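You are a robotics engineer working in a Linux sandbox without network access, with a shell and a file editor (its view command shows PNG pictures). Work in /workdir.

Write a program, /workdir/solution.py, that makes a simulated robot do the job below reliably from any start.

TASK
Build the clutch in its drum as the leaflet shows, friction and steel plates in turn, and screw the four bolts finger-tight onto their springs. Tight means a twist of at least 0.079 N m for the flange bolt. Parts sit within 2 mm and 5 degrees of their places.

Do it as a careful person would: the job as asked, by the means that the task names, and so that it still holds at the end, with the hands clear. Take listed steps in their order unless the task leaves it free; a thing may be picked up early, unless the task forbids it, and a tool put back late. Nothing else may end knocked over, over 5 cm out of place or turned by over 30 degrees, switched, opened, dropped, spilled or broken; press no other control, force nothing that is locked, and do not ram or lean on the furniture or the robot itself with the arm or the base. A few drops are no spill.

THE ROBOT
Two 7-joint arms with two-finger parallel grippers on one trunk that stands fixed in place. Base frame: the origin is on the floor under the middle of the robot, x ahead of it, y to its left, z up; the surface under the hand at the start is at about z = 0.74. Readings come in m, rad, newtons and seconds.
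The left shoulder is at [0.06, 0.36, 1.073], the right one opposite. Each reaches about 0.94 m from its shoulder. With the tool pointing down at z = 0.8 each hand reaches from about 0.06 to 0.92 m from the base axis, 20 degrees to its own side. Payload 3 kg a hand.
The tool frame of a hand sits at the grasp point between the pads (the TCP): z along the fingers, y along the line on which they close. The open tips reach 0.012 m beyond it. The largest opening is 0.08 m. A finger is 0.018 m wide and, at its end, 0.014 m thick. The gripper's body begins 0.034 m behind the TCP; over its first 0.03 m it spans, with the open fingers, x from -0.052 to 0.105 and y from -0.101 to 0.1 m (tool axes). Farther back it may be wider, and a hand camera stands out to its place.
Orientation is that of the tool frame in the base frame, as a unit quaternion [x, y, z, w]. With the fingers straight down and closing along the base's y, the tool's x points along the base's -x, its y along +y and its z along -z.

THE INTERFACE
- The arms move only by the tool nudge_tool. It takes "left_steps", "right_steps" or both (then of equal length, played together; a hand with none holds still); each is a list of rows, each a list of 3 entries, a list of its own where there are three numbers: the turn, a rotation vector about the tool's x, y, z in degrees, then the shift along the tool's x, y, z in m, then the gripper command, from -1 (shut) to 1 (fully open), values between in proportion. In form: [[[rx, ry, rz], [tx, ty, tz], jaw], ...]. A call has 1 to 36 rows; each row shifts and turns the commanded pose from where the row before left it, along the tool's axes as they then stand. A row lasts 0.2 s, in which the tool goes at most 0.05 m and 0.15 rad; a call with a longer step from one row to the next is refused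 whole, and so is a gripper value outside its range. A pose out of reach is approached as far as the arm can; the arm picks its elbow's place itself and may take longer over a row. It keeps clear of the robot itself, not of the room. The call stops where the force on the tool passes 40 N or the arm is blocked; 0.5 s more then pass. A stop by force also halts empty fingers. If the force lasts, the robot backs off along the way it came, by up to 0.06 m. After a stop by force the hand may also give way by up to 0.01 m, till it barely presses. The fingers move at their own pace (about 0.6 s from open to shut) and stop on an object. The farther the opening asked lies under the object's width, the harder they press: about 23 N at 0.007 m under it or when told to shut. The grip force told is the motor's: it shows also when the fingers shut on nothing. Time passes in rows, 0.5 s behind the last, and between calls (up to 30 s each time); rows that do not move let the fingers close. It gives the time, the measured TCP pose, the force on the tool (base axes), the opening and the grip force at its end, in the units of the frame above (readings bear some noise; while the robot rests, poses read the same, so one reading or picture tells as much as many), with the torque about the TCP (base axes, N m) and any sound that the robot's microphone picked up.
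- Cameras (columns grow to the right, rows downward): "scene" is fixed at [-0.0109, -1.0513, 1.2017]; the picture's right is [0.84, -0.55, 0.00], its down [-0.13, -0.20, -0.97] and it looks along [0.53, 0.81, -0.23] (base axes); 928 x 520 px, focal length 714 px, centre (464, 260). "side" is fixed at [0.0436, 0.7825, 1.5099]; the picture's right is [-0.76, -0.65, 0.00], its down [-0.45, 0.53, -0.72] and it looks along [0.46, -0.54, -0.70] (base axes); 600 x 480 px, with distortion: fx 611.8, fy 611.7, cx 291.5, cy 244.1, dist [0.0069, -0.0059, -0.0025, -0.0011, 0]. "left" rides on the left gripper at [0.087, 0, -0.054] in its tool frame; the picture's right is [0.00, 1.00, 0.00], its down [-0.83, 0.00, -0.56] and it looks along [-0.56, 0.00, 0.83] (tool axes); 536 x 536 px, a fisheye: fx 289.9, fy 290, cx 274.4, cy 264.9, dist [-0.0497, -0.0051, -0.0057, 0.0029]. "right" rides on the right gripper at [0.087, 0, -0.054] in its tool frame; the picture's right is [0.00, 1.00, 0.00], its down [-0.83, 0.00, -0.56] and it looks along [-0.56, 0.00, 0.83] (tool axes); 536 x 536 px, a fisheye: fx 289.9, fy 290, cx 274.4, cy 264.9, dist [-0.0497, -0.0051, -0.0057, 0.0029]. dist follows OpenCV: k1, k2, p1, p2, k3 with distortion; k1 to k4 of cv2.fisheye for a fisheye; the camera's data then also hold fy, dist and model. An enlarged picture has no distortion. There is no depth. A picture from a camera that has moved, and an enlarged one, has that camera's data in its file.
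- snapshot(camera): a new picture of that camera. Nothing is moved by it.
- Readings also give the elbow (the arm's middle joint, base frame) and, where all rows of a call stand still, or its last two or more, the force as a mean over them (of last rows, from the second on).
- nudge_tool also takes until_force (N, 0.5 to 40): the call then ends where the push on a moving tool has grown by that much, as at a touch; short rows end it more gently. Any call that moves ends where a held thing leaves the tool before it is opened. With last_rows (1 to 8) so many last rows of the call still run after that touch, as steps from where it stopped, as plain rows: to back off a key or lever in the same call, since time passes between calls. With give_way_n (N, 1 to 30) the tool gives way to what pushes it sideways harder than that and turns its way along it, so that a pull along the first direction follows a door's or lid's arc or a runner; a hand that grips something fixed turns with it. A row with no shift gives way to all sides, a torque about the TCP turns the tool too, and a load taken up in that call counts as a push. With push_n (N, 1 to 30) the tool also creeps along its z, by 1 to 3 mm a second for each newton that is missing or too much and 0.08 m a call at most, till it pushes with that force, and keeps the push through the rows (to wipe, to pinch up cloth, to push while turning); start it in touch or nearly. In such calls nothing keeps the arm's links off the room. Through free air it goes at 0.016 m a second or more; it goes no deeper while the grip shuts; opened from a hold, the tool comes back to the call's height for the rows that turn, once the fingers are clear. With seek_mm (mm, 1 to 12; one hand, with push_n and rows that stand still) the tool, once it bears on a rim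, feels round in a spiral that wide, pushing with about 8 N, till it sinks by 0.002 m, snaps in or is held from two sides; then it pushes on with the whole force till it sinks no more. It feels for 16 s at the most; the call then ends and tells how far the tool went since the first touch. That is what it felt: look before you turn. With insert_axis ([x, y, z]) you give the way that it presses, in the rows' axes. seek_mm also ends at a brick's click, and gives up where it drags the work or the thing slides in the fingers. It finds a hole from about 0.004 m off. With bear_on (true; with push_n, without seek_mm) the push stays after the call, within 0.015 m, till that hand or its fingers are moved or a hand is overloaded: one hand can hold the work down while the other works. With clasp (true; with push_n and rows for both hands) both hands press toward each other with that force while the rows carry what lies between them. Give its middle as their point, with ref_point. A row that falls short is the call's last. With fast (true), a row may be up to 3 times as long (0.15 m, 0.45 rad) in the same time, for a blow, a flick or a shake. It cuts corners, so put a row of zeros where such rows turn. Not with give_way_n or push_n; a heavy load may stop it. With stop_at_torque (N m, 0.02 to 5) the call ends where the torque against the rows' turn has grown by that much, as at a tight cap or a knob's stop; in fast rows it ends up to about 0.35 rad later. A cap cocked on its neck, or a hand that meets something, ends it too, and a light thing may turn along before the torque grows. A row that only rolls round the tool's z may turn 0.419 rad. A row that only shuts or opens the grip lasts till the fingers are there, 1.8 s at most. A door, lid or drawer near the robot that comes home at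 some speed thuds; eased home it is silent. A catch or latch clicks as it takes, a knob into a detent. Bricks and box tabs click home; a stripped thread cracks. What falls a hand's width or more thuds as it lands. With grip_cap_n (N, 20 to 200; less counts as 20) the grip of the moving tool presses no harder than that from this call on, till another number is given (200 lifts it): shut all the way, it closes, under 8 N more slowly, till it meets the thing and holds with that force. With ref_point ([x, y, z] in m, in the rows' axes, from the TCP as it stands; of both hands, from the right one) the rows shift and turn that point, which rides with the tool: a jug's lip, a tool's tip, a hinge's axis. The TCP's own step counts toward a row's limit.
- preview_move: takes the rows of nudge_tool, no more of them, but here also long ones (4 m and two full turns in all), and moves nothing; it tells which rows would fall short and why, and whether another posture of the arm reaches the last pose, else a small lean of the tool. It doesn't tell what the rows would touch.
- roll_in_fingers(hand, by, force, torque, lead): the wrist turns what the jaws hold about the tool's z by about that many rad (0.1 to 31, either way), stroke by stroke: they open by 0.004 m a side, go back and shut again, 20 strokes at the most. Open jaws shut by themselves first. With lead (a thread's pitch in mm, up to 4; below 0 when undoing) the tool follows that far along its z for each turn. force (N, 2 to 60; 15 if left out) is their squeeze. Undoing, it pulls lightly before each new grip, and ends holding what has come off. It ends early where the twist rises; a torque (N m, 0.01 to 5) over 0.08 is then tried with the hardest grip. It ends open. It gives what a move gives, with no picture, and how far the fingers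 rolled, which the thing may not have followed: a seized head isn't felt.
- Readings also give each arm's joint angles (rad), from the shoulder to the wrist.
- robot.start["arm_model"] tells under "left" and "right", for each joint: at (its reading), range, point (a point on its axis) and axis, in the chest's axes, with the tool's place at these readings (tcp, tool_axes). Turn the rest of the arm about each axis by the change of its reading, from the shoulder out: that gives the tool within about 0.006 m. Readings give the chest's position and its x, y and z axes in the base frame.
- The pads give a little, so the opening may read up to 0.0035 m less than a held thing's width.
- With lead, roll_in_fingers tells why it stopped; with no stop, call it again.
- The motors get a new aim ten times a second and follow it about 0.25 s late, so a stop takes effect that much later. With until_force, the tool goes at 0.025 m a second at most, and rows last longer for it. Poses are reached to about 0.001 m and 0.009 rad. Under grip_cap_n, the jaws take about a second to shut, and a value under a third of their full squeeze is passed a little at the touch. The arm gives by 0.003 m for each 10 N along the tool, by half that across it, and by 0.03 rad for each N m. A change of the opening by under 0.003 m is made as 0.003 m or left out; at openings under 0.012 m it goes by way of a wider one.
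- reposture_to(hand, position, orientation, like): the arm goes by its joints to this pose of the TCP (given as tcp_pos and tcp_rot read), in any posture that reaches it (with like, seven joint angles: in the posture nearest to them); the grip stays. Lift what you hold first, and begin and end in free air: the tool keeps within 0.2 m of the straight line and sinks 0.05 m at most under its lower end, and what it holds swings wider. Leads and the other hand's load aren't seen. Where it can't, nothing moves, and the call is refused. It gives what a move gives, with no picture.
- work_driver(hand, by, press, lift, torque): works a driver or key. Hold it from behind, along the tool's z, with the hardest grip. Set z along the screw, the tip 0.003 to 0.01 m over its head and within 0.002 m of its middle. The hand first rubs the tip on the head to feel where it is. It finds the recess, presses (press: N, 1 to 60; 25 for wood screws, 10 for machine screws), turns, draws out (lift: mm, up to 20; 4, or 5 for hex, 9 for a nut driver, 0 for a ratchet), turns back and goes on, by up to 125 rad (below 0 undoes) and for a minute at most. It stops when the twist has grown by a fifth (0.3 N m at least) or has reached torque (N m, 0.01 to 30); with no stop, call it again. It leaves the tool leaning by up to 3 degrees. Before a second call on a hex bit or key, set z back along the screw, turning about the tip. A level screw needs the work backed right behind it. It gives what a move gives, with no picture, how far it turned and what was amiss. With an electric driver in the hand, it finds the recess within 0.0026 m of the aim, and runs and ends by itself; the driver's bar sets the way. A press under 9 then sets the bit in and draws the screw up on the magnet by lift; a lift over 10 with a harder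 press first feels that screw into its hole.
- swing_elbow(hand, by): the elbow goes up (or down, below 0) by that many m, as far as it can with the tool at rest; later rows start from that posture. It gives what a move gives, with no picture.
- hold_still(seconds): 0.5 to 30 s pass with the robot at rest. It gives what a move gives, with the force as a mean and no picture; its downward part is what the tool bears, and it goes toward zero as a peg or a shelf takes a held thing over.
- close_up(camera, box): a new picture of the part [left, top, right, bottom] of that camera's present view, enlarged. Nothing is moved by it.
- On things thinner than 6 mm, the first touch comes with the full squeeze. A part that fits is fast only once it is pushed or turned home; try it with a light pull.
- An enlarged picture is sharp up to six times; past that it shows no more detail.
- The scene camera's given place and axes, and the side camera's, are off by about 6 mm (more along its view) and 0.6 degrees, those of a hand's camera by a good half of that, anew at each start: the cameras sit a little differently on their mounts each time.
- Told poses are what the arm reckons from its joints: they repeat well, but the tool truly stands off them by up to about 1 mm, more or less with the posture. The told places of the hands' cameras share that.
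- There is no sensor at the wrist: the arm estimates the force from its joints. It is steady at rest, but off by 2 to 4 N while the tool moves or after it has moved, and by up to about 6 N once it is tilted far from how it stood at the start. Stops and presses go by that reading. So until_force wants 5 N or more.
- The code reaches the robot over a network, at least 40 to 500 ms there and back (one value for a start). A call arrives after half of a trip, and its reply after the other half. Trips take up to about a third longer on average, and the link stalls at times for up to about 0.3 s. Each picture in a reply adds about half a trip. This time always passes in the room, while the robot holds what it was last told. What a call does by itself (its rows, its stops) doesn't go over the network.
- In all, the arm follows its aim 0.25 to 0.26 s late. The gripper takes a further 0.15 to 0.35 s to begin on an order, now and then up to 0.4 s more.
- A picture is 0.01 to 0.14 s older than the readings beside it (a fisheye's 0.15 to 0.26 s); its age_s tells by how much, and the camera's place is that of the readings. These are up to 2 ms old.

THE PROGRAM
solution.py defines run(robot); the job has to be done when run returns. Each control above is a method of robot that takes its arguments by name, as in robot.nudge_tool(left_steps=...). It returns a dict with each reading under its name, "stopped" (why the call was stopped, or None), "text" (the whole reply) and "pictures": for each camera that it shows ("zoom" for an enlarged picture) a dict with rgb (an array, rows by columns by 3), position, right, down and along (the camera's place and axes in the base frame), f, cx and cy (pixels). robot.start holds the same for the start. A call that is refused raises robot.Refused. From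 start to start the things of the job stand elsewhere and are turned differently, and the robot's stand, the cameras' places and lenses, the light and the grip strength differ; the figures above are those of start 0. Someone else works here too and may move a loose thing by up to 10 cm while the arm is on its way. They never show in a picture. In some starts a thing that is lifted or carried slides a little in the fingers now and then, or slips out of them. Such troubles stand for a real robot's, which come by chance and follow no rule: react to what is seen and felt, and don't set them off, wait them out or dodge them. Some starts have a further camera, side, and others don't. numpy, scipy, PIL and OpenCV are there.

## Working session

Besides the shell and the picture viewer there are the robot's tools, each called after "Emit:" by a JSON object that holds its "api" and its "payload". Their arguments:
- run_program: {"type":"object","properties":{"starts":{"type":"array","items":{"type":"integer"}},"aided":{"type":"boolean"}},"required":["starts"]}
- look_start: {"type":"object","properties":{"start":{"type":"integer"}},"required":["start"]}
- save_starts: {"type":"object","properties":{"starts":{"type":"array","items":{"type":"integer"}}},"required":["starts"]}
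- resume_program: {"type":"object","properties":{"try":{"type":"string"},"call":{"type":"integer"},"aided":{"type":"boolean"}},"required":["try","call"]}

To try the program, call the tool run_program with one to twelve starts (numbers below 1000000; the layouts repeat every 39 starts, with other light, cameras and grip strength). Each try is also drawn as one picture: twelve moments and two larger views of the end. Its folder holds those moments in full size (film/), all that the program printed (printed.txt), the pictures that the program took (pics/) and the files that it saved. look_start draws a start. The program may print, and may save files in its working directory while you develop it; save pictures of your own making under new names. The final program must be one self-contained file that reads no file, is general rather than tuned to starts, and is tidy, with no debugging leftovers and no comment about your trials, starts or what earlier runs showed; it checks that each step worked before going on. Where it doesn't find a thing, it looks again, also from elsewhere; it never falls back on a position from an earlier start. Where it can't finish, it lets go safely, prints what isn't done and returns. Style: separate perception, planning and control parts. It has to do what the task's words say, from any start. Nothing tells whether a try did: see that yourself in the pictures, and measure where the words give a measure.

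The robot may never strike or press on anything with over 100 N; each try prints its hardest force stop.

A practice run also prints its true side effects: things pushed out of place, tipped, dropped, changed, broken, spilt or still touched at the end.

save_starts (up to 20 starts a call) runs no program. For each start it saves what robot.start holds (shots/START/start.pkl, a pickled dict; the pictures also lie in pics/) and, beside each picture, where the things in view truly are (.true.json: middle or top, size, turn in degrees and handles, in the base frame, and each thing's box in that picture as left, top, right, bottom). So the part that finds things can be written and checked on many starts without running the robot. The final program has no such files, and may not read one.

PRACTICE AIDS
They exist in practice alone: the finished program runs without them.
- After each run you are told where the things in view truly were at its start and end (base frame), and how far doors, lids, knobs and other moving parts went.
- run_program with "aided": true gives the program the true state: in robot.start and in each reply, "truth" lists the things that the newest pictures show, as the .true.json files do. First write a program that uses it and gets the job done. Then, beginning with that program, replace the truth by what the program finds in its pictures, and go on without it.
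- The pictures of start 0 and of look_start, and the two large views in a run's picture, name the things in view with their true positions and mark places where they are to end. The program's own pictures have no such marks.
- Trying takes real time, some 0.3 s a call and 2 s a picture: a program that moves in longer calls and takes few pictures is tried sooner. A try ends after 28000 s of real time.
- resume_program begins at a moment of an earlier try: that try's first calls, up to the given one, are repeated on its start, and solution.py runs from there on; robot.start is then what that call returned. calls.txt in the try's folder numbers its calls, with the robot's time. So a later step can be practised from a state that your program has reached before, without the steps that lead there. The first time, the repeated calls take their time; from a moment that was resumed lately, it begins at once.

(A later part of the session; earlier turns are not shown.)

Emit:
{"api": "run_program", "payload": {"starts": [3,4,5,9,10,11,13,15,20,26,31,37], "aided": true}}

```text
start 3: the program ran to its end; ended at 40 s after 48 calls; force stops 0; side effects: none; picture: runs/013_start3/film.png
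truly, at the start (base frame, m): splined hub middle [0.618, 0.232, 0.763], turned -80.0 degrees; brown friction plate middle [0.654, 0.409, 0.758], turned -80.0 degrees; steel plate middle [0.621, -0.125, 0.758], turned -87.0 degrees; brown friction plate middle [0.629, 0.554, 0.758], turned -66.0 degrees; steel plate middle [0.617, -0.266, 0.758], turned -77.0 degrees; brown friction plate middle [0.804, 0.434, 0.758], turned -52.0 degrees; steel plate middle [0.772, -0.129, 0.758], turned -67.0 degrees; brown friction plate middle [0.779, 0.58, 0.758], turned -38.0 degrees; webbed pressure plate middle [0.832, -0.331, 0.758], turned -67.0 degrees; lifter pin middle [0.785, 0.031, 0.753], turned -112.0 degrees; blue spring middle [0.631, 0.063, 0.762], turned 172.0 degrees; blue spring middle [0.689, 0.176, 0.748], turned -94.0 degrees; blue spring middle [0.524, 0.051, 0.753], turned 3.0 degrees; blue spring middle [0.74, 0.223, 0.761], turned 53.0 degrees; flange bolt middle [0.527, 0.147, 0.754], turned 35.0 degrees; flange bolt middle [0.837, 0.227, 0.762], turned 28.0 degrees
truly, at the end (base frame, m): splined hub middle [0.618, 0.232, 0.763], turned -80.0 degrees; brown friction plate middle [0.654, 0.409, 0.758], turned -80.0 degrees; steel plate middle [0.621, -0.125, 0.758], turned -87.0 degrees; brown friction plate middle [0.629, 0.554, 0.758], turned -66.0 degrees; steel plate middle [0.617, -0.266, 0.758], turned -77.0 degrees; brown friction plate middle [0.804, 0.434, 0.758], turned -52.0 degrees; steel plate middle [0.772, -0.129, 0.758], turned -67.0 degrees; brown friction plate middle [0.779, 0.58, 0.758], turned -38.0 degrees; webbed pressure plate middle [0.832, -0.331, 0.758], turned -67.0 degrees; lifter pin middle [0.785, 0.031, 0.753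], turned -112.0 degrees; blue spring middle [0.631, 0.063, 0.762], turned 172.0 degrees; blue spring middle [0.689, 0.176, 0.748], turned -94.0 degrees; blue spring middle [0.524, 0.051, 0.753], turned 3.0 degrees; blue spring middle [0.74, 0.223, 0.761], turned 53.0 degrees; flange bolt middle [0.527, 0.147, 0.754], turned 35.0 degrees; flange bolt middle [0.837, 0.227, 0.762], turned 28.0 degrees

start 4: the program ran to its end; ended at 53 s after 48 calls; force stops 0; side effects: none; picture: runs/013_start4/film.png
truly, at the start (base frame, m): splined hub middle [0.575, 0.175, 0.763], turned -78.0 degrees; brown friction plate middle [0.606, 0.331, 0.758], turned -90.0 degrees; steel plate middle [0.597, -0.136, 0.758], turned -85.0 degrees; brown friction plate middle [0.606, 0.479, 0.758], turned -76.0 degrees; steel plate middle [0.596, -0.277, 0.758], turned -75.0 degrees; brown friction plate middle [0.758, 0.331, 0.758], turned -62.0 degrees; steel plate middle [0.749, -0.137, 0.758], turned -66.0 degrees; brown friction plate middle [0.758, 0.479, 0.758], turned -48.0 degrees; webbed pressure plate middle [0.78, -0.349, 0.759], turned 17.0 degrees; lifter pin middle [0.812, -0.016, 0.747], turned -86.0 degrees; blue spring middle [0.444, 0.173, 0.753], turned -154.0 degrees; blue spring middle [0.423, -0.091, 0.753], turned 130.0 degrees; blue spring middle [0.799, -0.027, 0.753], turned 177.0 degrees; blue spring middle [0.404, 0.059, 0.753], turned -96.0 degrees; flange bolt middle [0.493, -0.058, 0.754], turned 138.0 degrees; flange bolt middle [0.68, -0.023, 0.754], turned 128.0 degrees
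truly, at the end (base frame, m): splined hub middle [0.575, 0.175, 0.763], turned -78.0 degrees; brown friction plate middle [0.606, 0.331, 0.758], turned -90.0 degrees; steel plate middle [0.597, -0.136, 0.758], turned -85.0 degrees; brown friction plate middle [0.606, 0.479, 0.758], turned -76.0 degrees; steel plate middle [0.596, -0.277, 0.758], turned -75.0 degrees; brown friction plate middle [0.758, 0.331, 0.758], turned -62.0 degrees; steel plate middle [0.749, -0.137, 0.758], turned -66.0 degrees; brown friction plate middle [0.758, 0.479, 0.758], turned -48.0 degrees; webbed pressure plate middle [0.78, -0.349, 0.759], turned 17.0 degrees; lifter pin middle [0.812, -0.016, 0.747], turned -86.0 degrees; blue spring middle [0.444, 0.173, 0.753], turned -154.0 degrees; blue spring middle [0.423, -0.091, 0.753], turned 130.0 degrees; blue spring middle [0.799, -0.027, 0.753], turned 177.0 degrees; blue spring middle [0.404, 0.059, 0.753], turned -96.0 degrees; flange bolt middle [0.493, -0.058, 0.754], turned 138.0 degrees; flange bolt middle [0.68, -0.023, 0.754], turned 128.0 degrees

start 5: the program ran to its end; ended at 37 s after 48 calls; force stops 0; side effects: none; picture: runs/013_start5/film.png
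truly, at the start (base frame, m): splined hub middle [0.632, 0.226, 0.763], turned -84.0 degrees; brown friction plate middle [0.656, 0.381, 0.758], turned -90.0 degrees; steel plate middle [0.58, -0.099, 0.758], turned -84.0 degrees; brown friction plate middle [0.656, 0.529, 0.758], turned -76.0 degrees; steel plate middle [0.581, -0.24, 0.758], turned -74.0 degrees; brown friction plate middle [0.808, 0.381, 0.758], turned -62.0 degrees; steel plate middle [0.732, -0.098, 0.758], turned -65.0 degrees; brown friction plate middle [0.808, 0.529, 0.758], turned -48.0 degrees; webbed pressure plate middle [0.816, -0.275, 0.758], turned -30.0 degrees; lifter pin middle [0.819, 0.038, 0.753], turned -102.0 degrees; blue spring middle [0.466, 0.201, 0.753], turned -165.0 degrees; blue spring middle [0.64, 0.101, 0.762], turned 97.0 degrees; blue spring middle [0.864, 0.192, 0.761], turned -114.0 degrees; blue spring middle [0.751, 0.26, 0.748], turned -2.0 degrees; flange bolt middle [0.662, 0.012, 0.763], turned 3.0 degrees; flange bolt middle [0.518, 0.3, 0.754], turned 14.0 degrees
truly, at the end (base frame, m): splined hub middle [0.632, 0.226, 0.763], turned -84.0 degrees; brown friction plate middle [0.656, 0.381, 0.758], turned -90.0 degrees; steel plate middle [0.58, -0.099, 0.758], turned -84.0 degrees; brown friction plate middle [0.656, 0.529, 0.758], turned -76.0 degrees; steel plate middle [0.581, -0.24, 0.758], turned -74.0 degrees; brown friction plate middle [0.808, 0.381, 0.758], turned -62.0 degrees; steel plate middle [0.732, -0.098, 0.758], turned -65.0 degrees; brown friction plate middle [0.808, 0.529, 0.758], turned -48.0 degrees; webbed pressure plate middle [0.816, -0.275, 0.758], turned -30.0 degrees; lifter pin middle [0.819, 0.038, 0.753],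 turned -102.0 degrees; blue spring middle [0.466, 0.201, 0.753], turned -165.0 degrees; blue spring middle [0.64, 0.101, 0.762], turned 97.0 degrees; blue spring middle [0.864, 0.192, 0.761], turned -114.0 degrees; blue spring middle [0.751, 0.26, 0.748], turned -2.0 degrees; flange bolt middle [0.662, 0.012, 0.763], turned 3.0 degrees; flange bolt middle [0.518, 0.3, 0.754], turned 14.0 degrees

start 9: the program ran to its end; ended at 50 s after 48 calls; force stops 0; side effects: none; picture: runs/013_start9/film.png
truly, at the start (base frame, m): splined hub middle [0.581, 0.19, 0.763], turned -86.0 degrees; brown friction plate middle [0.593, 0.362, 0.758], turned -90.0 degrees; steel plate middle [0.606, -0.134, 0.758], turned -85.0 degrees; brown friction plate middle [0.593, 0.51, 0.758], turned -76.0 degrees; steel plate middle [0.606, -0.275, 0.758], turned -75.0 degrees; brown friction plate middle [0.745, 0.361, 0.758], turned -62.0 degrees; steel plate middle [0.758, -0.134, 0.758], turned -65.0 degrees; brown friction plate middle [0.745, 0.509, 0.758], turned -48.0 degrees; webbed pressure plate middle [0.82, -0.31, 0.759], turned -93.0 degrees; lifter pin middle [0.497, -0.131, 0.753], turned 99.0 degrees; blue spring middle [0.788, 0.206, 0.748], turned -1.0 degrees; blue spring middle [0.666, 0.005, 0.753], turned 112.0 degrees; blue spring middle [0.726, -0.035, 0.753], turned 88.0 degrees; blue spring middle [0.429, 0.197, 0.753], turned 30.0 degrees; flange bolt middle [0.499, -0.01, 0.754], turned -136.0 degrees; flange bolt middle [0.481, 0.318, 0.754], turned 36.0 degrees
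truly, at the end (base frame, m): splined hub middle [0.581, 0.19, 0.763], turned -86.0 degrees; brown friction plate middle [0.593, 0.362, 0.758], turned -90.0 degrees; steel plate middle [0.606, -0.134, 0.758], turned -85.0 degrees; brown friction plate middle [0.593, 0.51, 0.758], turned -76.0 degrees; steel plate middle [0.606, -0.275, 0.758], turned -75.0 degrees; brown friction plate middle [0.745, 0.361, 0.758], turned -62.0 degrees; steel plate middle [0.758, -0.134, 0.758], turned -65.0 degrees; brown friction plate middle [0.745, 0.509, 0.758], turned -48.0 degrees; webbed pressure plate middle [0.82, -0.31, 0.759], turned -93.0 degrees; lifter pin middle [0.497, -0.131, 0.753], turned 99.0 degrees; blue spring middle [0.788, 0.206, 0.748], turned -1.0 degrees; blue spring middle [0.666, 0.005, 0.753], turned 112.0 degrees; blue spring middle [0.726, -0.035, 0.753], turned 88.0 degrees; blue spring middle [0.429, 0.197, 0.753], turned 30.0 degrees; flange bolt middle [0.499, -0.01, 0.754], turned -136.0 degrees; flange bolt middle [0.481, 0.318, 0.754], turned 36.0 degrees

start 10: the program ran to its end; ended at 37 s after 48 calls; force stops 0; side effects: none; picture: runs/013_start10/film.png
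truly, at the start (base frame, m): splined hub middle [0.528, 0.276, 0.763], turned -83.0 degrees; brown friction plate middle [0.584, 0.471, 0.758], turned -98.0 degrees; steel plate middle [0.601, -0.068, 0.758], turned -84.0 degrees; brown friction plate middle [0.604, 0.617, 0.758], turned -84.0 degrees; steel plate middle [0.602, -0.208, 0.758], turned -75.0 degrees; brown friction plate middle [0.735, 0.45, 0.758], turned -70.0 degrees; steel plate middle [0.753, -0.067, 0.758], turned -65.0 degrees; brown friction plate middle [0.755, 0.596, 0.758], turned -56.0 degrees; webbed pressure plate middle [0.78, -0.214, 0.76], turned 80.0 degrees; lifter pin middle [0.799, 0.274, 0.761], turned -72.0 degrees; blue spring middle [0.681, 0.258, 0.761], turned 27.0 degrees; blue spring middle [0.706, 0.133, 0.761], turned -28.0 degrees; blue spring middle [0.424, 0.035, 0.753], turned -81.0 degrees; blue spring middle [0.624, 0.171, 0.762], turned -37.0 degrees; flange bolt middle [0.619, 0.046, 0.752], turned -175.0 degrees; flange bolt middle [0.808, 0.147, 0.762], turned -110.0 degrees
truly, at the end (base frame, m): splined hub middle [0.528, 0.276, 0.763], turned -83.0 degrees; brown friction plate middle [0.584, 0.471, 0.758], turned -98.0 degrees; steel plate middle [0.601, -0.068, 0.758], turned -84.0 degrees; brown friction plate middle [0.604, 0.617, 0.758], turned -84.0 degrees; steel plate middle [0.602, -0.208, 0.758], turned -75.0 degrees; brown friction plate middle [0.735, 0.45, 0.758], turned -70.0 degrees; steel plate middle [0.753, -0.067, 0.758], turned -65.0 degrees; brown friction plate middle [0.755, 0.596, 0.758], turned -56.0 degrees; webbed pressure plate middle [0.78, -0.214, 0.76], turned 80.0 degrees; lifter pin middle [0.799, 0.274, 0.761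], turned -72.0 degrees; blue spring middle [0.681, 0.258, 0.761], turned 27.0 degrees; blue spring middle [0.706, 0.133, 0.761], turned -28.0 degrees; blue spring middle [0.424, 0.035, 0.753], turned -81.0 degrees; blue spring middle [0.624, 0.171, 0.762], turned -37.0 degrees; flange bolt middle [0.619, 0.046, 0.752], turned -175.0 degrees; flange bolt middle [0.808, 0.147, 0.762], turned -110.0 degrees

start 11: the program ran to its end; ended at 40 s after 48 calls; force stops 0; side effects: none; picture: runs/013_start11/film.png
truly, at the start (base frame, m): splined hub middle [0.617, 0.27, 0.763], turned -178.0 degrees; brown friction plate middle [0.649, 0.434, 0.758], turned -91.0 degrees; steel plate middle [0.641, -0.04, 0.758], turned -87.0 degrees; brown friction plate middle [0.651, 0.582, 0.758], turned -77.0 degrees; steel plate middle [0.636, -0.18, 0.758], turned -77.0 degrees; brown friction plate middle [0.801, 0.431, 0.758], turned -63.0 degrees; steel plate middle [0.793, -0.045, 0.758], turned -67.0 degrees; brown friction plate middle [0.803, 0.579, 0.758], turned -49.0 degrees; webbed pressure plate middle [0.782, -0.272, 0.758], turned 165.0 degrees; lifter pin middle [0.697, 0.118, 0.75], turned 129.0 degrees; blue spring middle [0.506, 0.129, 0.753], turned 31.0 degrees; blue spring middle [0.834, 0.127, 0.761], turned 11.0 degrees; blue spring middle [0.743, 0.304, 0.753], turned 152.0 degrees; blue spring middle [0.804, 0.306, 0.748], turned 1.0 degrees; flange bolt middle [0.716, 0.197, 0.762], turned -11.0 degrees; flange bolt middle [0.544, 0.403, 0.754], turned -48.0 degrees
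truly, at the end (base frame, m): splined hub middle [0.617, 0.27, 0.763], turned -178.0 degrees; brown friction plate middle [0.649, 0.434, 0.758], turned -91.0 degrees; steel plate middle [0.641, -0.04, 0.758], turned -87.0 degrees; brown friction plate middle [0.651, 0.582, 0.758], turned -77.0 degrees; steel plate middle [0.636, -0.18, 0.758], turned -77.0 degrees; brown friction plate middle [0.801, 0.431, 0.758], turned -63.0 degrees; steel plate middle [0.793, -0.045, 0.758], turned -67.0 degrees; brown friction plate middle [0.803, 0.579, 0.758], turned -49.0 degrees; webbed pressure plate middle [0.782, -0.272, 0.758], turned 165.0 degrees; lifter pin middle [0.697, 0.118, 0.75], turned 129.0 degrees; blue spring middle [0.506, 0.129, 0.753], turned 31.0 degrees; blue spring middle [0.834, 0.127, 0.761], turned 11.0 degrees; blue spring middle [0.743, 0.304, 0.753], turned 152.0 degrees; blue spring middle [0.804, 0.306, 0.748], turned 1.0 degrees; flange bolt middle [0.716, 0.197, 0.762], turned -11.0 degrees; flange bolt middle [0.544, 0.403, 0.754], turned -48.0 degrees

start 13: the program ran to its end; ended at 55 s after 48 calls; force stops 0; side effects: none; picture: runs/013_start13/film.png
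truly, at the start (base frame, m): splined hub middle [0.627, 0.282, 0.763], turned -85.0 degrees; brown friction plate middle [0.64, 0.456, 0.758], turned -91.0 degrees; steel plate middle [0.656, -0.035, 0.758], turned -85.0 degrees; brown friction plate middle [0.643, 0.604, 0.758], turned -77.0 degrees; steel plate middle [0.656, -0.175, 0.758], turned -75.0 degrees; brown friction plate middle [0.792, 0.452, 0.758], turned -63.0 degrees; steel plate middle [0.808, -0.035, 0.758], turned -65.0 degrees; brown friction plate middle [0.795, 0.6, 0.758], turned -49.0 degrees; webbed pressure plate middle [0.832, -0.203, 0.76], turned 116.0 degrees; lifter pin middle [0.529, 0.257, 0.753], turned 175.0 degrees; blue spring middle [0.472, 0.265, 0.753], turned -100.0 degrees; blue spring middle [0.861, 0.08, 0.753], turned 60.0 degrees; blue spring middle [0.676, 0.106, 0.762], turned -28.0 degrees; blue spring middle [0.507, -0.059, 0.753], turned -120.0 degrees; flange bolt middle [0.506, 0.158, 0.754], turned -24.0 degrees; flange bolt middle [0.623, 0.055, 0.752], turned -5.0 degrees
truly, at the end (base frame, m): splined hub middle [0.627, 0.282, 0.763], turned -85.0 degrees; brown friction plate middle [0.64, 0.456, 0.758], turned -91.0 degrees; steel plate middle [0.656, -0.035, 0.758], turned -85.0 degrees; brown friction plate middle [0.643, 0.604, 0.758], turned -77.0 degrees; steel plate middle [0.656, -0.175, 0.758], turned -75.0 degrees; brown friction plate middle [0.792, 0.452, 0.758], turned -63.0 degrees; steel plate middle [0.808, -0.035, 0.758], turned -65.0 degrees; brown friction plate middle [0.795, 0.6, 0.758], turned -49.0 degrees; webbed pressure plate middle [0.832, -0.203, 0.76], turned 116.0 degrees; lifter pin middle [0.529, 0.257, 0.753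], turned 175.0 degrees; blue spring middle [0.472, 0.265, 0.753], turned -100.0 degrees; blue spring middle [0.861, 0.08, 0.753], turned 60.0 degrees; blue spring middle [0.676, 0.106, 0.762], turned -28.0 degrees; blue spring middle [0.507, -0.059, 0.753], turned -120.0 degrees; flange bolt middle [0.506, 0.158, 0.754], turned -24.0 degrees; flange bolt middle [0.623, 0.055, 0.752], turned -5.0 degrees

start 15: the program ran to its end; ended at 46 s after 48 calls; force stops 0; side effects: none; picture: runs/013_start15/film.png
truly, at the start (base frame, m): splined hub middle [0.555, 0.184, 0.763], turned -84.0 degrees; brown friction plate middle [0.644, 0.339, 0.758], turned -83.0 degrees; steel plate middle [0.639, -0.162, 0.758], turned -84.0 degrees; brown friction plate middle [0.626, 0.486, 0.758], turned -69.0 degrees; steel plate middle [0.642, -0.302, 0.758], turned -74.0 degrees; brown friction plate middle [0.795, 0.358, 0.758], turned -55.0 degrees; steel plate middle [0.791, -0.158, 0.758], turned -64.0 degrees; brown friction plate middle [0.777, 0.505, 0.758], turned -41.0 degrees; webbed pressure plate middle [0.797, -0.368, 0.76], turned -29.0 degrees; lifter pin middle [0.586, 0.051, 0.762], turned -15.0 degrees; blue spring middle [0.544, 0.058, 0.753], turned -33.0 degrees; blue spring middle [0.854, -0.038, 0.753], turned -158.0 degrees; blue spring middle [0.558, -0.049, 0.748], turned 155.0 degrees; blue spring middle [0.5, 0.073, 0.753], turned -179.0 degrees; flange bolt middle [0.773, 0.003, 0.754], turned -178.0 degrees; flange bolt middle [0.845, 0.166, 0.762], turned -34.0 degrees
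truly, at the end (base frame, m): splined hub middle [0.555, 0.184, 0.763], turned -84.0 degrees; brown friction plate middle [0.644, 0.339, 0.758], turned -83.0 degrees; steel plate middle [0.639, -0.162, 0.758], turned -84.0 degrees; brown friction plate middle [0.626, 0.486, 0.758], turned -69.0 degrees; steel plate middle [0.642, -0.302, 0.758], turned -74.0 degrees; brown friction plate middle [0.795, 0.358, 0.758], turned -55.0 degrees; steel plate middle [0.791, -0.158, 0.758], turned -64.0 degrees; brown friction plate middle [0.777, 0.505, 0.758], turned -41.0 degrees; webbed pressure plate middle [0.797, -0.368, 0.76], turned -29.0 degrees; lifter pin middle [0.586, 0.051, 0.762], turned -15.0 degrees; blue spring middle [0.544, 0.058, 0.753], turned -33.0 degrees; blue spring middle [0.854, -0.038, 0.753], turned -158.0 degrees; blue spring middle [0.558, -0.049, 0.748], turned 155.0 degrees; blue spring middle [0.5, 0.073, 0.753], turned -179.0 degrees; flange bolt middle [0.773, 0.003, 0.754], turned -178.0 degrees; flange bolt middle [0.845, 0.166, 0.762], turned -34.0 degrees

start 20: the program ran to its end; ended at 42 s after 48 calls; force stops 0; side effects: none; picture: runs/013_start20/film.png
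truly, at the start (base frame, m): splined hub middle [0.675, 0.275, 0.763], turned -78.0 degrees; brown friction plate middle [0.619, 0.489, 0.758], turned -107.0 degrees; steel plate middle [0.704, -0.039, 0.758], turned -85.0 degrees; brown friction plate middle [0.662, 0.63, 0.758], turned -93.0 degrees; steel plate middle [0.705, -0.18, 0.758], turned -75.0 degrees; brown friction plate middle [0.764, 0.444, 0.758], turned -79.0 degrees; steel plate middle [0.856, -0.039, 0.758], turned -65.0 degrees; brown friction plate middle [0.807, 0.586, 0.758], turned -65.0 degrees; webbed pressure plate middle [0.851, -0.231, 0.76], turned 95.0 degrees; lifter pin middle [0.561, 0.247, 0.753], turned 33.0 degrees; blue spring middle [0.473, 0.062, 0.753], turned 177.0 degrees; blue spring middle [0.861, 0.085, 0.753], turned 9.0 degrees; blue spring middle [0.546, 0.11, 0.753], turned -90.0 degrees; blue spring middle [0.912, 0.327, 0.753], turned -144.0 degrees; flange bolt middle [0.585, -0.134, 0.754], turned 130.0 degrees; flange bolt middle [0.71, 0.155, 0.763], turned 28.0 degrees
truly, at the end (base frame, m): splined hub middle [0.675, 0.275, 0.763], turned -78.0 degrees; brown friction plate middle [0.619, 0.489, 0.758], turned -107.0 degrees; steel plate middle [0.704, -0.039, 0.758], turned -85.0 degrees; brown friction plate middle [0.662, 0.63, 0.758], turned -93.0 degrees; steel plate middle [0.705, -0.18, 0.758], turned -75.0 degrees; brown friction plate middle [0.764, 0.444, 0.758], turned -79.0 degrees; steel plate middle [0.856, -0.039, 0.758], turned -65.0 degrees; brown friction plate middle [0.807, 0.586, 0.758], turned -65.0 degrees; webbed pressure plate middle [0.851, -0.231, 0.76], turned 95.0 degrees; lifter pin middle [0.561, 0.247, 0.753],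 turned 33.0 degrees; blue spring middle [0.473, 0.062, 0.753], turned 177.0 degrees; blue spring middle [0.861, 0.085, 0.753], turned 9.0 degrees; blue spring middle [0.546, 0.11, 0.753], turned -90.0 degrees; blue spring middle [0.912, 0.327, 0.753], turned -144.0 degrees; flange bolt middle [0.585, -0.134, 0.754], turned 130.0 degrees; flange bolt middle [0.71, 0.155, 0.763], turned 28.0 degrees

start 26: the program ran to its end; ended at 43 s after 48 calls; force stops 0; side effects: none; picture: runs/013_start26/film.png
truly, at the start (base frame, m): splined hub middle [0.575, 0.225, 0.763], turned -78.0 degrees; brown friction plate middle [0.528, 0.402, 0.758], turned -86.0 degrees; steel plate middle [0.598, -0.098, 0.758], turned -86.0 degrees; brown friction plate middle [0.519, 0.55, 0.758], turned -72.0 degrees; steel plate middle [0.597, -0.239, 0.758], turned -76.0 degrees; brown friction plate middle [0.68, 0.412, 0.758], turned -58.0 degrees; steel plate middle [0.75, -0.1, 0.758], turned -66.0 degrees; brown friction plate middle [0.671, 0.559, 0.758], turned -44.0 degrees; webbed pressure plate middle [0.803, -0.307, 0.758], turned -30.0 degrees; lifter pin middle [0.675, 0.051, 0.753], turned 152.0 degrees; blue spring middle [0.468, 0.291, 0.753], turned -122.0 degrees; blue spring middle [0.768, 0.04, 0.753], turned -23.0 degrees; blue spring middle [0.81, 0.002, 0.753], turned 163.0 degrees; blue spring middle [0.663, 0.003, 0.753], turned -103.0 degrees; flange bolt middle [0.53, -0.005, 0.747], turned -146.0 degrees; flange bolt middle [0.804, 0.204, 0.762], turned -136.0 degrees
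truly, at the end (base frame, m): splined hub middle [0.575, 0.225, 0.763], turned -78.0 degrees; brown friction plate middle [0.528, 0.402, 0.758], turned -86.0 degrees; steel plate middle [0.598, -0.098, 0.758], turned -86.0 degrees; brown friction plate middle [0.519, 0.55, 0.758], turned -72.0 degrees; steel plate middle [0.597, -0.239, 0.758], turned -76.0 degrees; brown friction plate middle [0.68, 0.412, 0.758], turned -58.0 degrees; steel plate middle [0.75, -0.1, 0.758], turned -66.0 degrees; brown friction plate middle [0.671, 0.559, 0.758], turned -44.0 degrees; webbed pressure plate middle [0.803, -0.307, 0.758], turned -30.0 degrees; lifter pin middle [0.675, 0.051, 0.753], turned 152.0 degrees; blue spring middle [0.468, 0.291, 0.753], turned -122.0 degrees; blue spring middle [0.768, 0.04, 0.753], turned -23.0 degrees; blue spring middle [0.81, 0.002, 0.753], turned 163.0 degrees; blue spring middle [0.663, 0.003, 0.753], turned -103.0 degrees; flange bolt middle [0.53, -0.005, 0.747], turned -146.0 degrees; flange bolt middle [0.804, 0.204, 0.762], turned -136.0 degrees

start 31: the program ran to its end; ended at 37 s after 48 calls; force stops 0; side effects: none; picture: runs/013_start31/film.png
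truly, at the start (base frame, m): splined hub middle [0.625, 0.275, 0.763], turned -78.0 degrees; brown friction plate middle [0.65, 0.44, 0.758], turned -91.0 degrees; steel plate middle [0.656, -0.035, 0.758], turned -85.0 degrees; brown friction plate middle [0.653, 0.588, 0.758], turned -77.0 degrees; steel plate middle [0.656, -0.175, 0.758], turned -75.0 degrees; brown friction plate middle [0.802, 0.437, 0.758], turned -63.0 degrees; steel plate middle [0.808, -0.035, 0.758], turned -65.0 degrees; brown friction plate middle [0.805, 0.585, 0.758], turned -49.0 degrees; webbed pressure plate middle [0.841, -0.209, 0.76], turned -114.0 degrees; lifter pin middle [0.716, 0.193, 0.761], turned 81.0 degrees; blue spring middle [0.535, 0.097, 0.753], turned -150.0 degrees; blue spring middle [0.693, 0.263, 0.748], turned 87.0 degrees; blue spring middle [0.487, 0.39, 0.753], turned 88.0 degrees; blue spring middle [0.775, 0.307, 0.748], turned 179.0 degrees; flange bolt middle [0.832, 0.316, 0.754], turned 100.0 degrees; flange bolt middle [0.521, -0.055, 0.754], turned -11.0 degrees
truly, at the end (base frame, m): splined hub middle [0.625, 0.275, 0.763], turned -78.0 degrees; brown friction plate middle [0.65, 0.44, 0.758], turned -91.0 degrees; steel plate middle [0.656, -0.035, 0.758], turned -85.0 degrees; brown friction plate middle [0.653, 0.588, 0.758], turned -77.0 degrees; steel plate middle [0.656, -0.175, 0.758], turned -75.0 degrees; brown friction plate middle [0.802, 0.437, 0.758], turned -63.0 degrees; steel plate middle [0.808, -0.035, 0.758], turned -65.0 degrees; brown friction plate middle [0.805, 0.585, 0.758], turned -49.0 degrees; webbed pressure plate middle [0.841, -0.209, 0.76], turned -114.0 degrees; lifter pin middle [0.716, 0.193, 0.761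], turned 81.0 degrees; blue spring middle [0.535, 0.097, 0.753], turned -150.0 degrees; blue spring middle [0.693, 0.263, 0.748], turned 87.0 degrees; blue spring middle [0.487, 0.39, 0.753], turned 88.0 degrees; blue spring middle [0.775, 0.307, 0.748], turned 179.0 degrees; flange bolt middle [0.832, 0.316, 0.754], turned 100.0 degrees; flange bolt middle [0.521, -0.055, 0.754], turned -11.0 degrees

start 37: the program ran to its end; ended at 47 s after 48 calls; force stops 0; side effects: none; picture: runs/013_start37/film.png
truly, at the start (base frame, m): splined hub middle [0.625, 0.225, 0.763], turned -78.0 degrees; brown friction plate middle [0.553, 0.397, 0.758], turned -92.0 degrees; steel plate middle [0.656, -0.084, 0.758], turned -85.0 degrees; brown friction plate middle [0.557, 0.545, 0.758], turned -78.0 degrees; steel plate middle [0.656, -0.225, 0.758], turned -75.0 degrees; brown friction plate middle [0.705, 0.393, 0.758], turned -64.0 degrees; steel plate middle [0.808, -0.084, 0.758], turned -65.0 degrees; brown friction plate middle [0.709, 0.541, 0.758], turned -50.0 degrees; webbed pressure plate middle [0.838, -0.282, 0.76], turned -5.0 degrees; lifter pin middle [0.729, 0.086, 0.761], turned 103.0 degrees; blue spring middle [0.518, 0.074, 0.753], turned 75.0 degrees; blue spring middle [0.605, 0.108, 0.762], turned -29.0 degrees; blue spring middle [0.79, 0.045, 0.748], turned 179.0 degrees; blue spring middle [0.534, 0.221, 0.753], turned -151.0 degrees; flange bolt middle [0.496, -0.022, 0.754], turned 99.0 degrees; flange bolt middle [0.835, 0.025, 0.754], turned -60.0 degrees
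truly, at the end (base frame, m): splined hub middle [0.625, 0.225, 0.763], turned -78.0 degrees; brown friction plate middle [0.553, 0.397, 0.758], turned -92.0 degrees; steel plate middle [0.656, -0.084, 0.758], turned -85.0 degrees; brown friction plate middle [0.557, 0.545, 0.758], turned -78.0 degrees; steel plate middle [0.656, -0.225, 0.758], turned -75.0 degrees; brown friction plate middle [0.705, 0.393, 0.758], turned -64.0 degrees; steel plate middle [0.808, -0.084, 0.758], turned -65.0 degrees; brown friction plate middle [0.709, 0.541, 0.758], turned -50.0 degrees; webbed pressure plate middle [0.838, -0.282, 0.76], turned -5.0 degrees; lifter pin middle [0.729, 0.086, 0.761], turned 103.0 degrees; blue spring middle [0.518, 0.074, 0.753], turned 75.0 degrees; blue spring middle [0.605, 0.108, 0.762], turned -29.0 degrees; blue spring middle [0.79, 0.045, 0.748], turned 179.0 degrees; blue spring middle [0.534, 0.221, 0.753], turned -151.0 degrees; flange bolt middle [0.496, -0.022, 0.754], turned 99.0 degrees; flange bolt middle [0.835, 0.025, 0.754], turned -60.0 degrees
```

```bash
cd /workdir && ls && ls src dev runs | head -100 && wc -l src/*.py dev/*.py && cat build.sh
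```

```text
__pycache__
build.sh
dev
mont.py
pics
runs
shots
solution.py
src
start0
summ.py
dev:
cal1.py
cal2.pkl
cal2.py
cal3.py
cal4.py
cal5.pkl
cal5.py
debug.py
e1.py
e2.py
e2lib.py
e3.py
e4.py
e5.py
ed.py
g1.py
g2.py
g3.py
g4.py
lay.py
pfit.py
show.py
tools.py
vis0.py
x1.py
x2.py
x3.py
xlib.py

runs:
003_start0
004_start0
005_start0
005_start1
005_start2
005_start3
006_start0
008_start0
009_start0
010_start0
011_start0
012_start0
013_start10
013_start11
013_start13
013_start15
013_start20
013_start26
013_start3
013_start31
013_start37
013_start4
013_start5
013_start9

src:
a_geometry.py
b_shapes.py
c_vision.py
e_planning.py
f_control.py
   93 src/a_geometry.py
  177 src/b_shapes.py
  248 src/c_vision.py
   47 src/e_planning.py
   88 src/f_control.py
   10 dev/cal1.py
   50 dev/cal2.py
   15 dev/cal3.py
   10 dev/cal4.py
   38 dev/cal5.py
   36 dev/debug.py
   54 dev/e1.py
   21 dev/e2.py
   47 dev/e2lib.py
   28 dev/e3.py
   24 dev/e4.py
   11 dev/e5.py
    5 dev/ed.py
    7 dev/g1.py
   28 dev/g2.py
   12 dev/g3.py
   56 dev/g4.py
   18 dev/lay.py
   31 dev/pfit.py
   12 dev/show.py
   22 dev/tools.py
   77 dev/vis0.py
   27 dev/x1.py
   21 dev/x2.py
   29 dev/x3.py
   58 dev/xlib.py
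 1400 total
#!/bin/bash
# usage: build.sh [extra dev files]
cd /workdir; cat src/[a-y]_*.py "$@" > solution.py; python -m py_compile solution.py && wc -l solution.py
```

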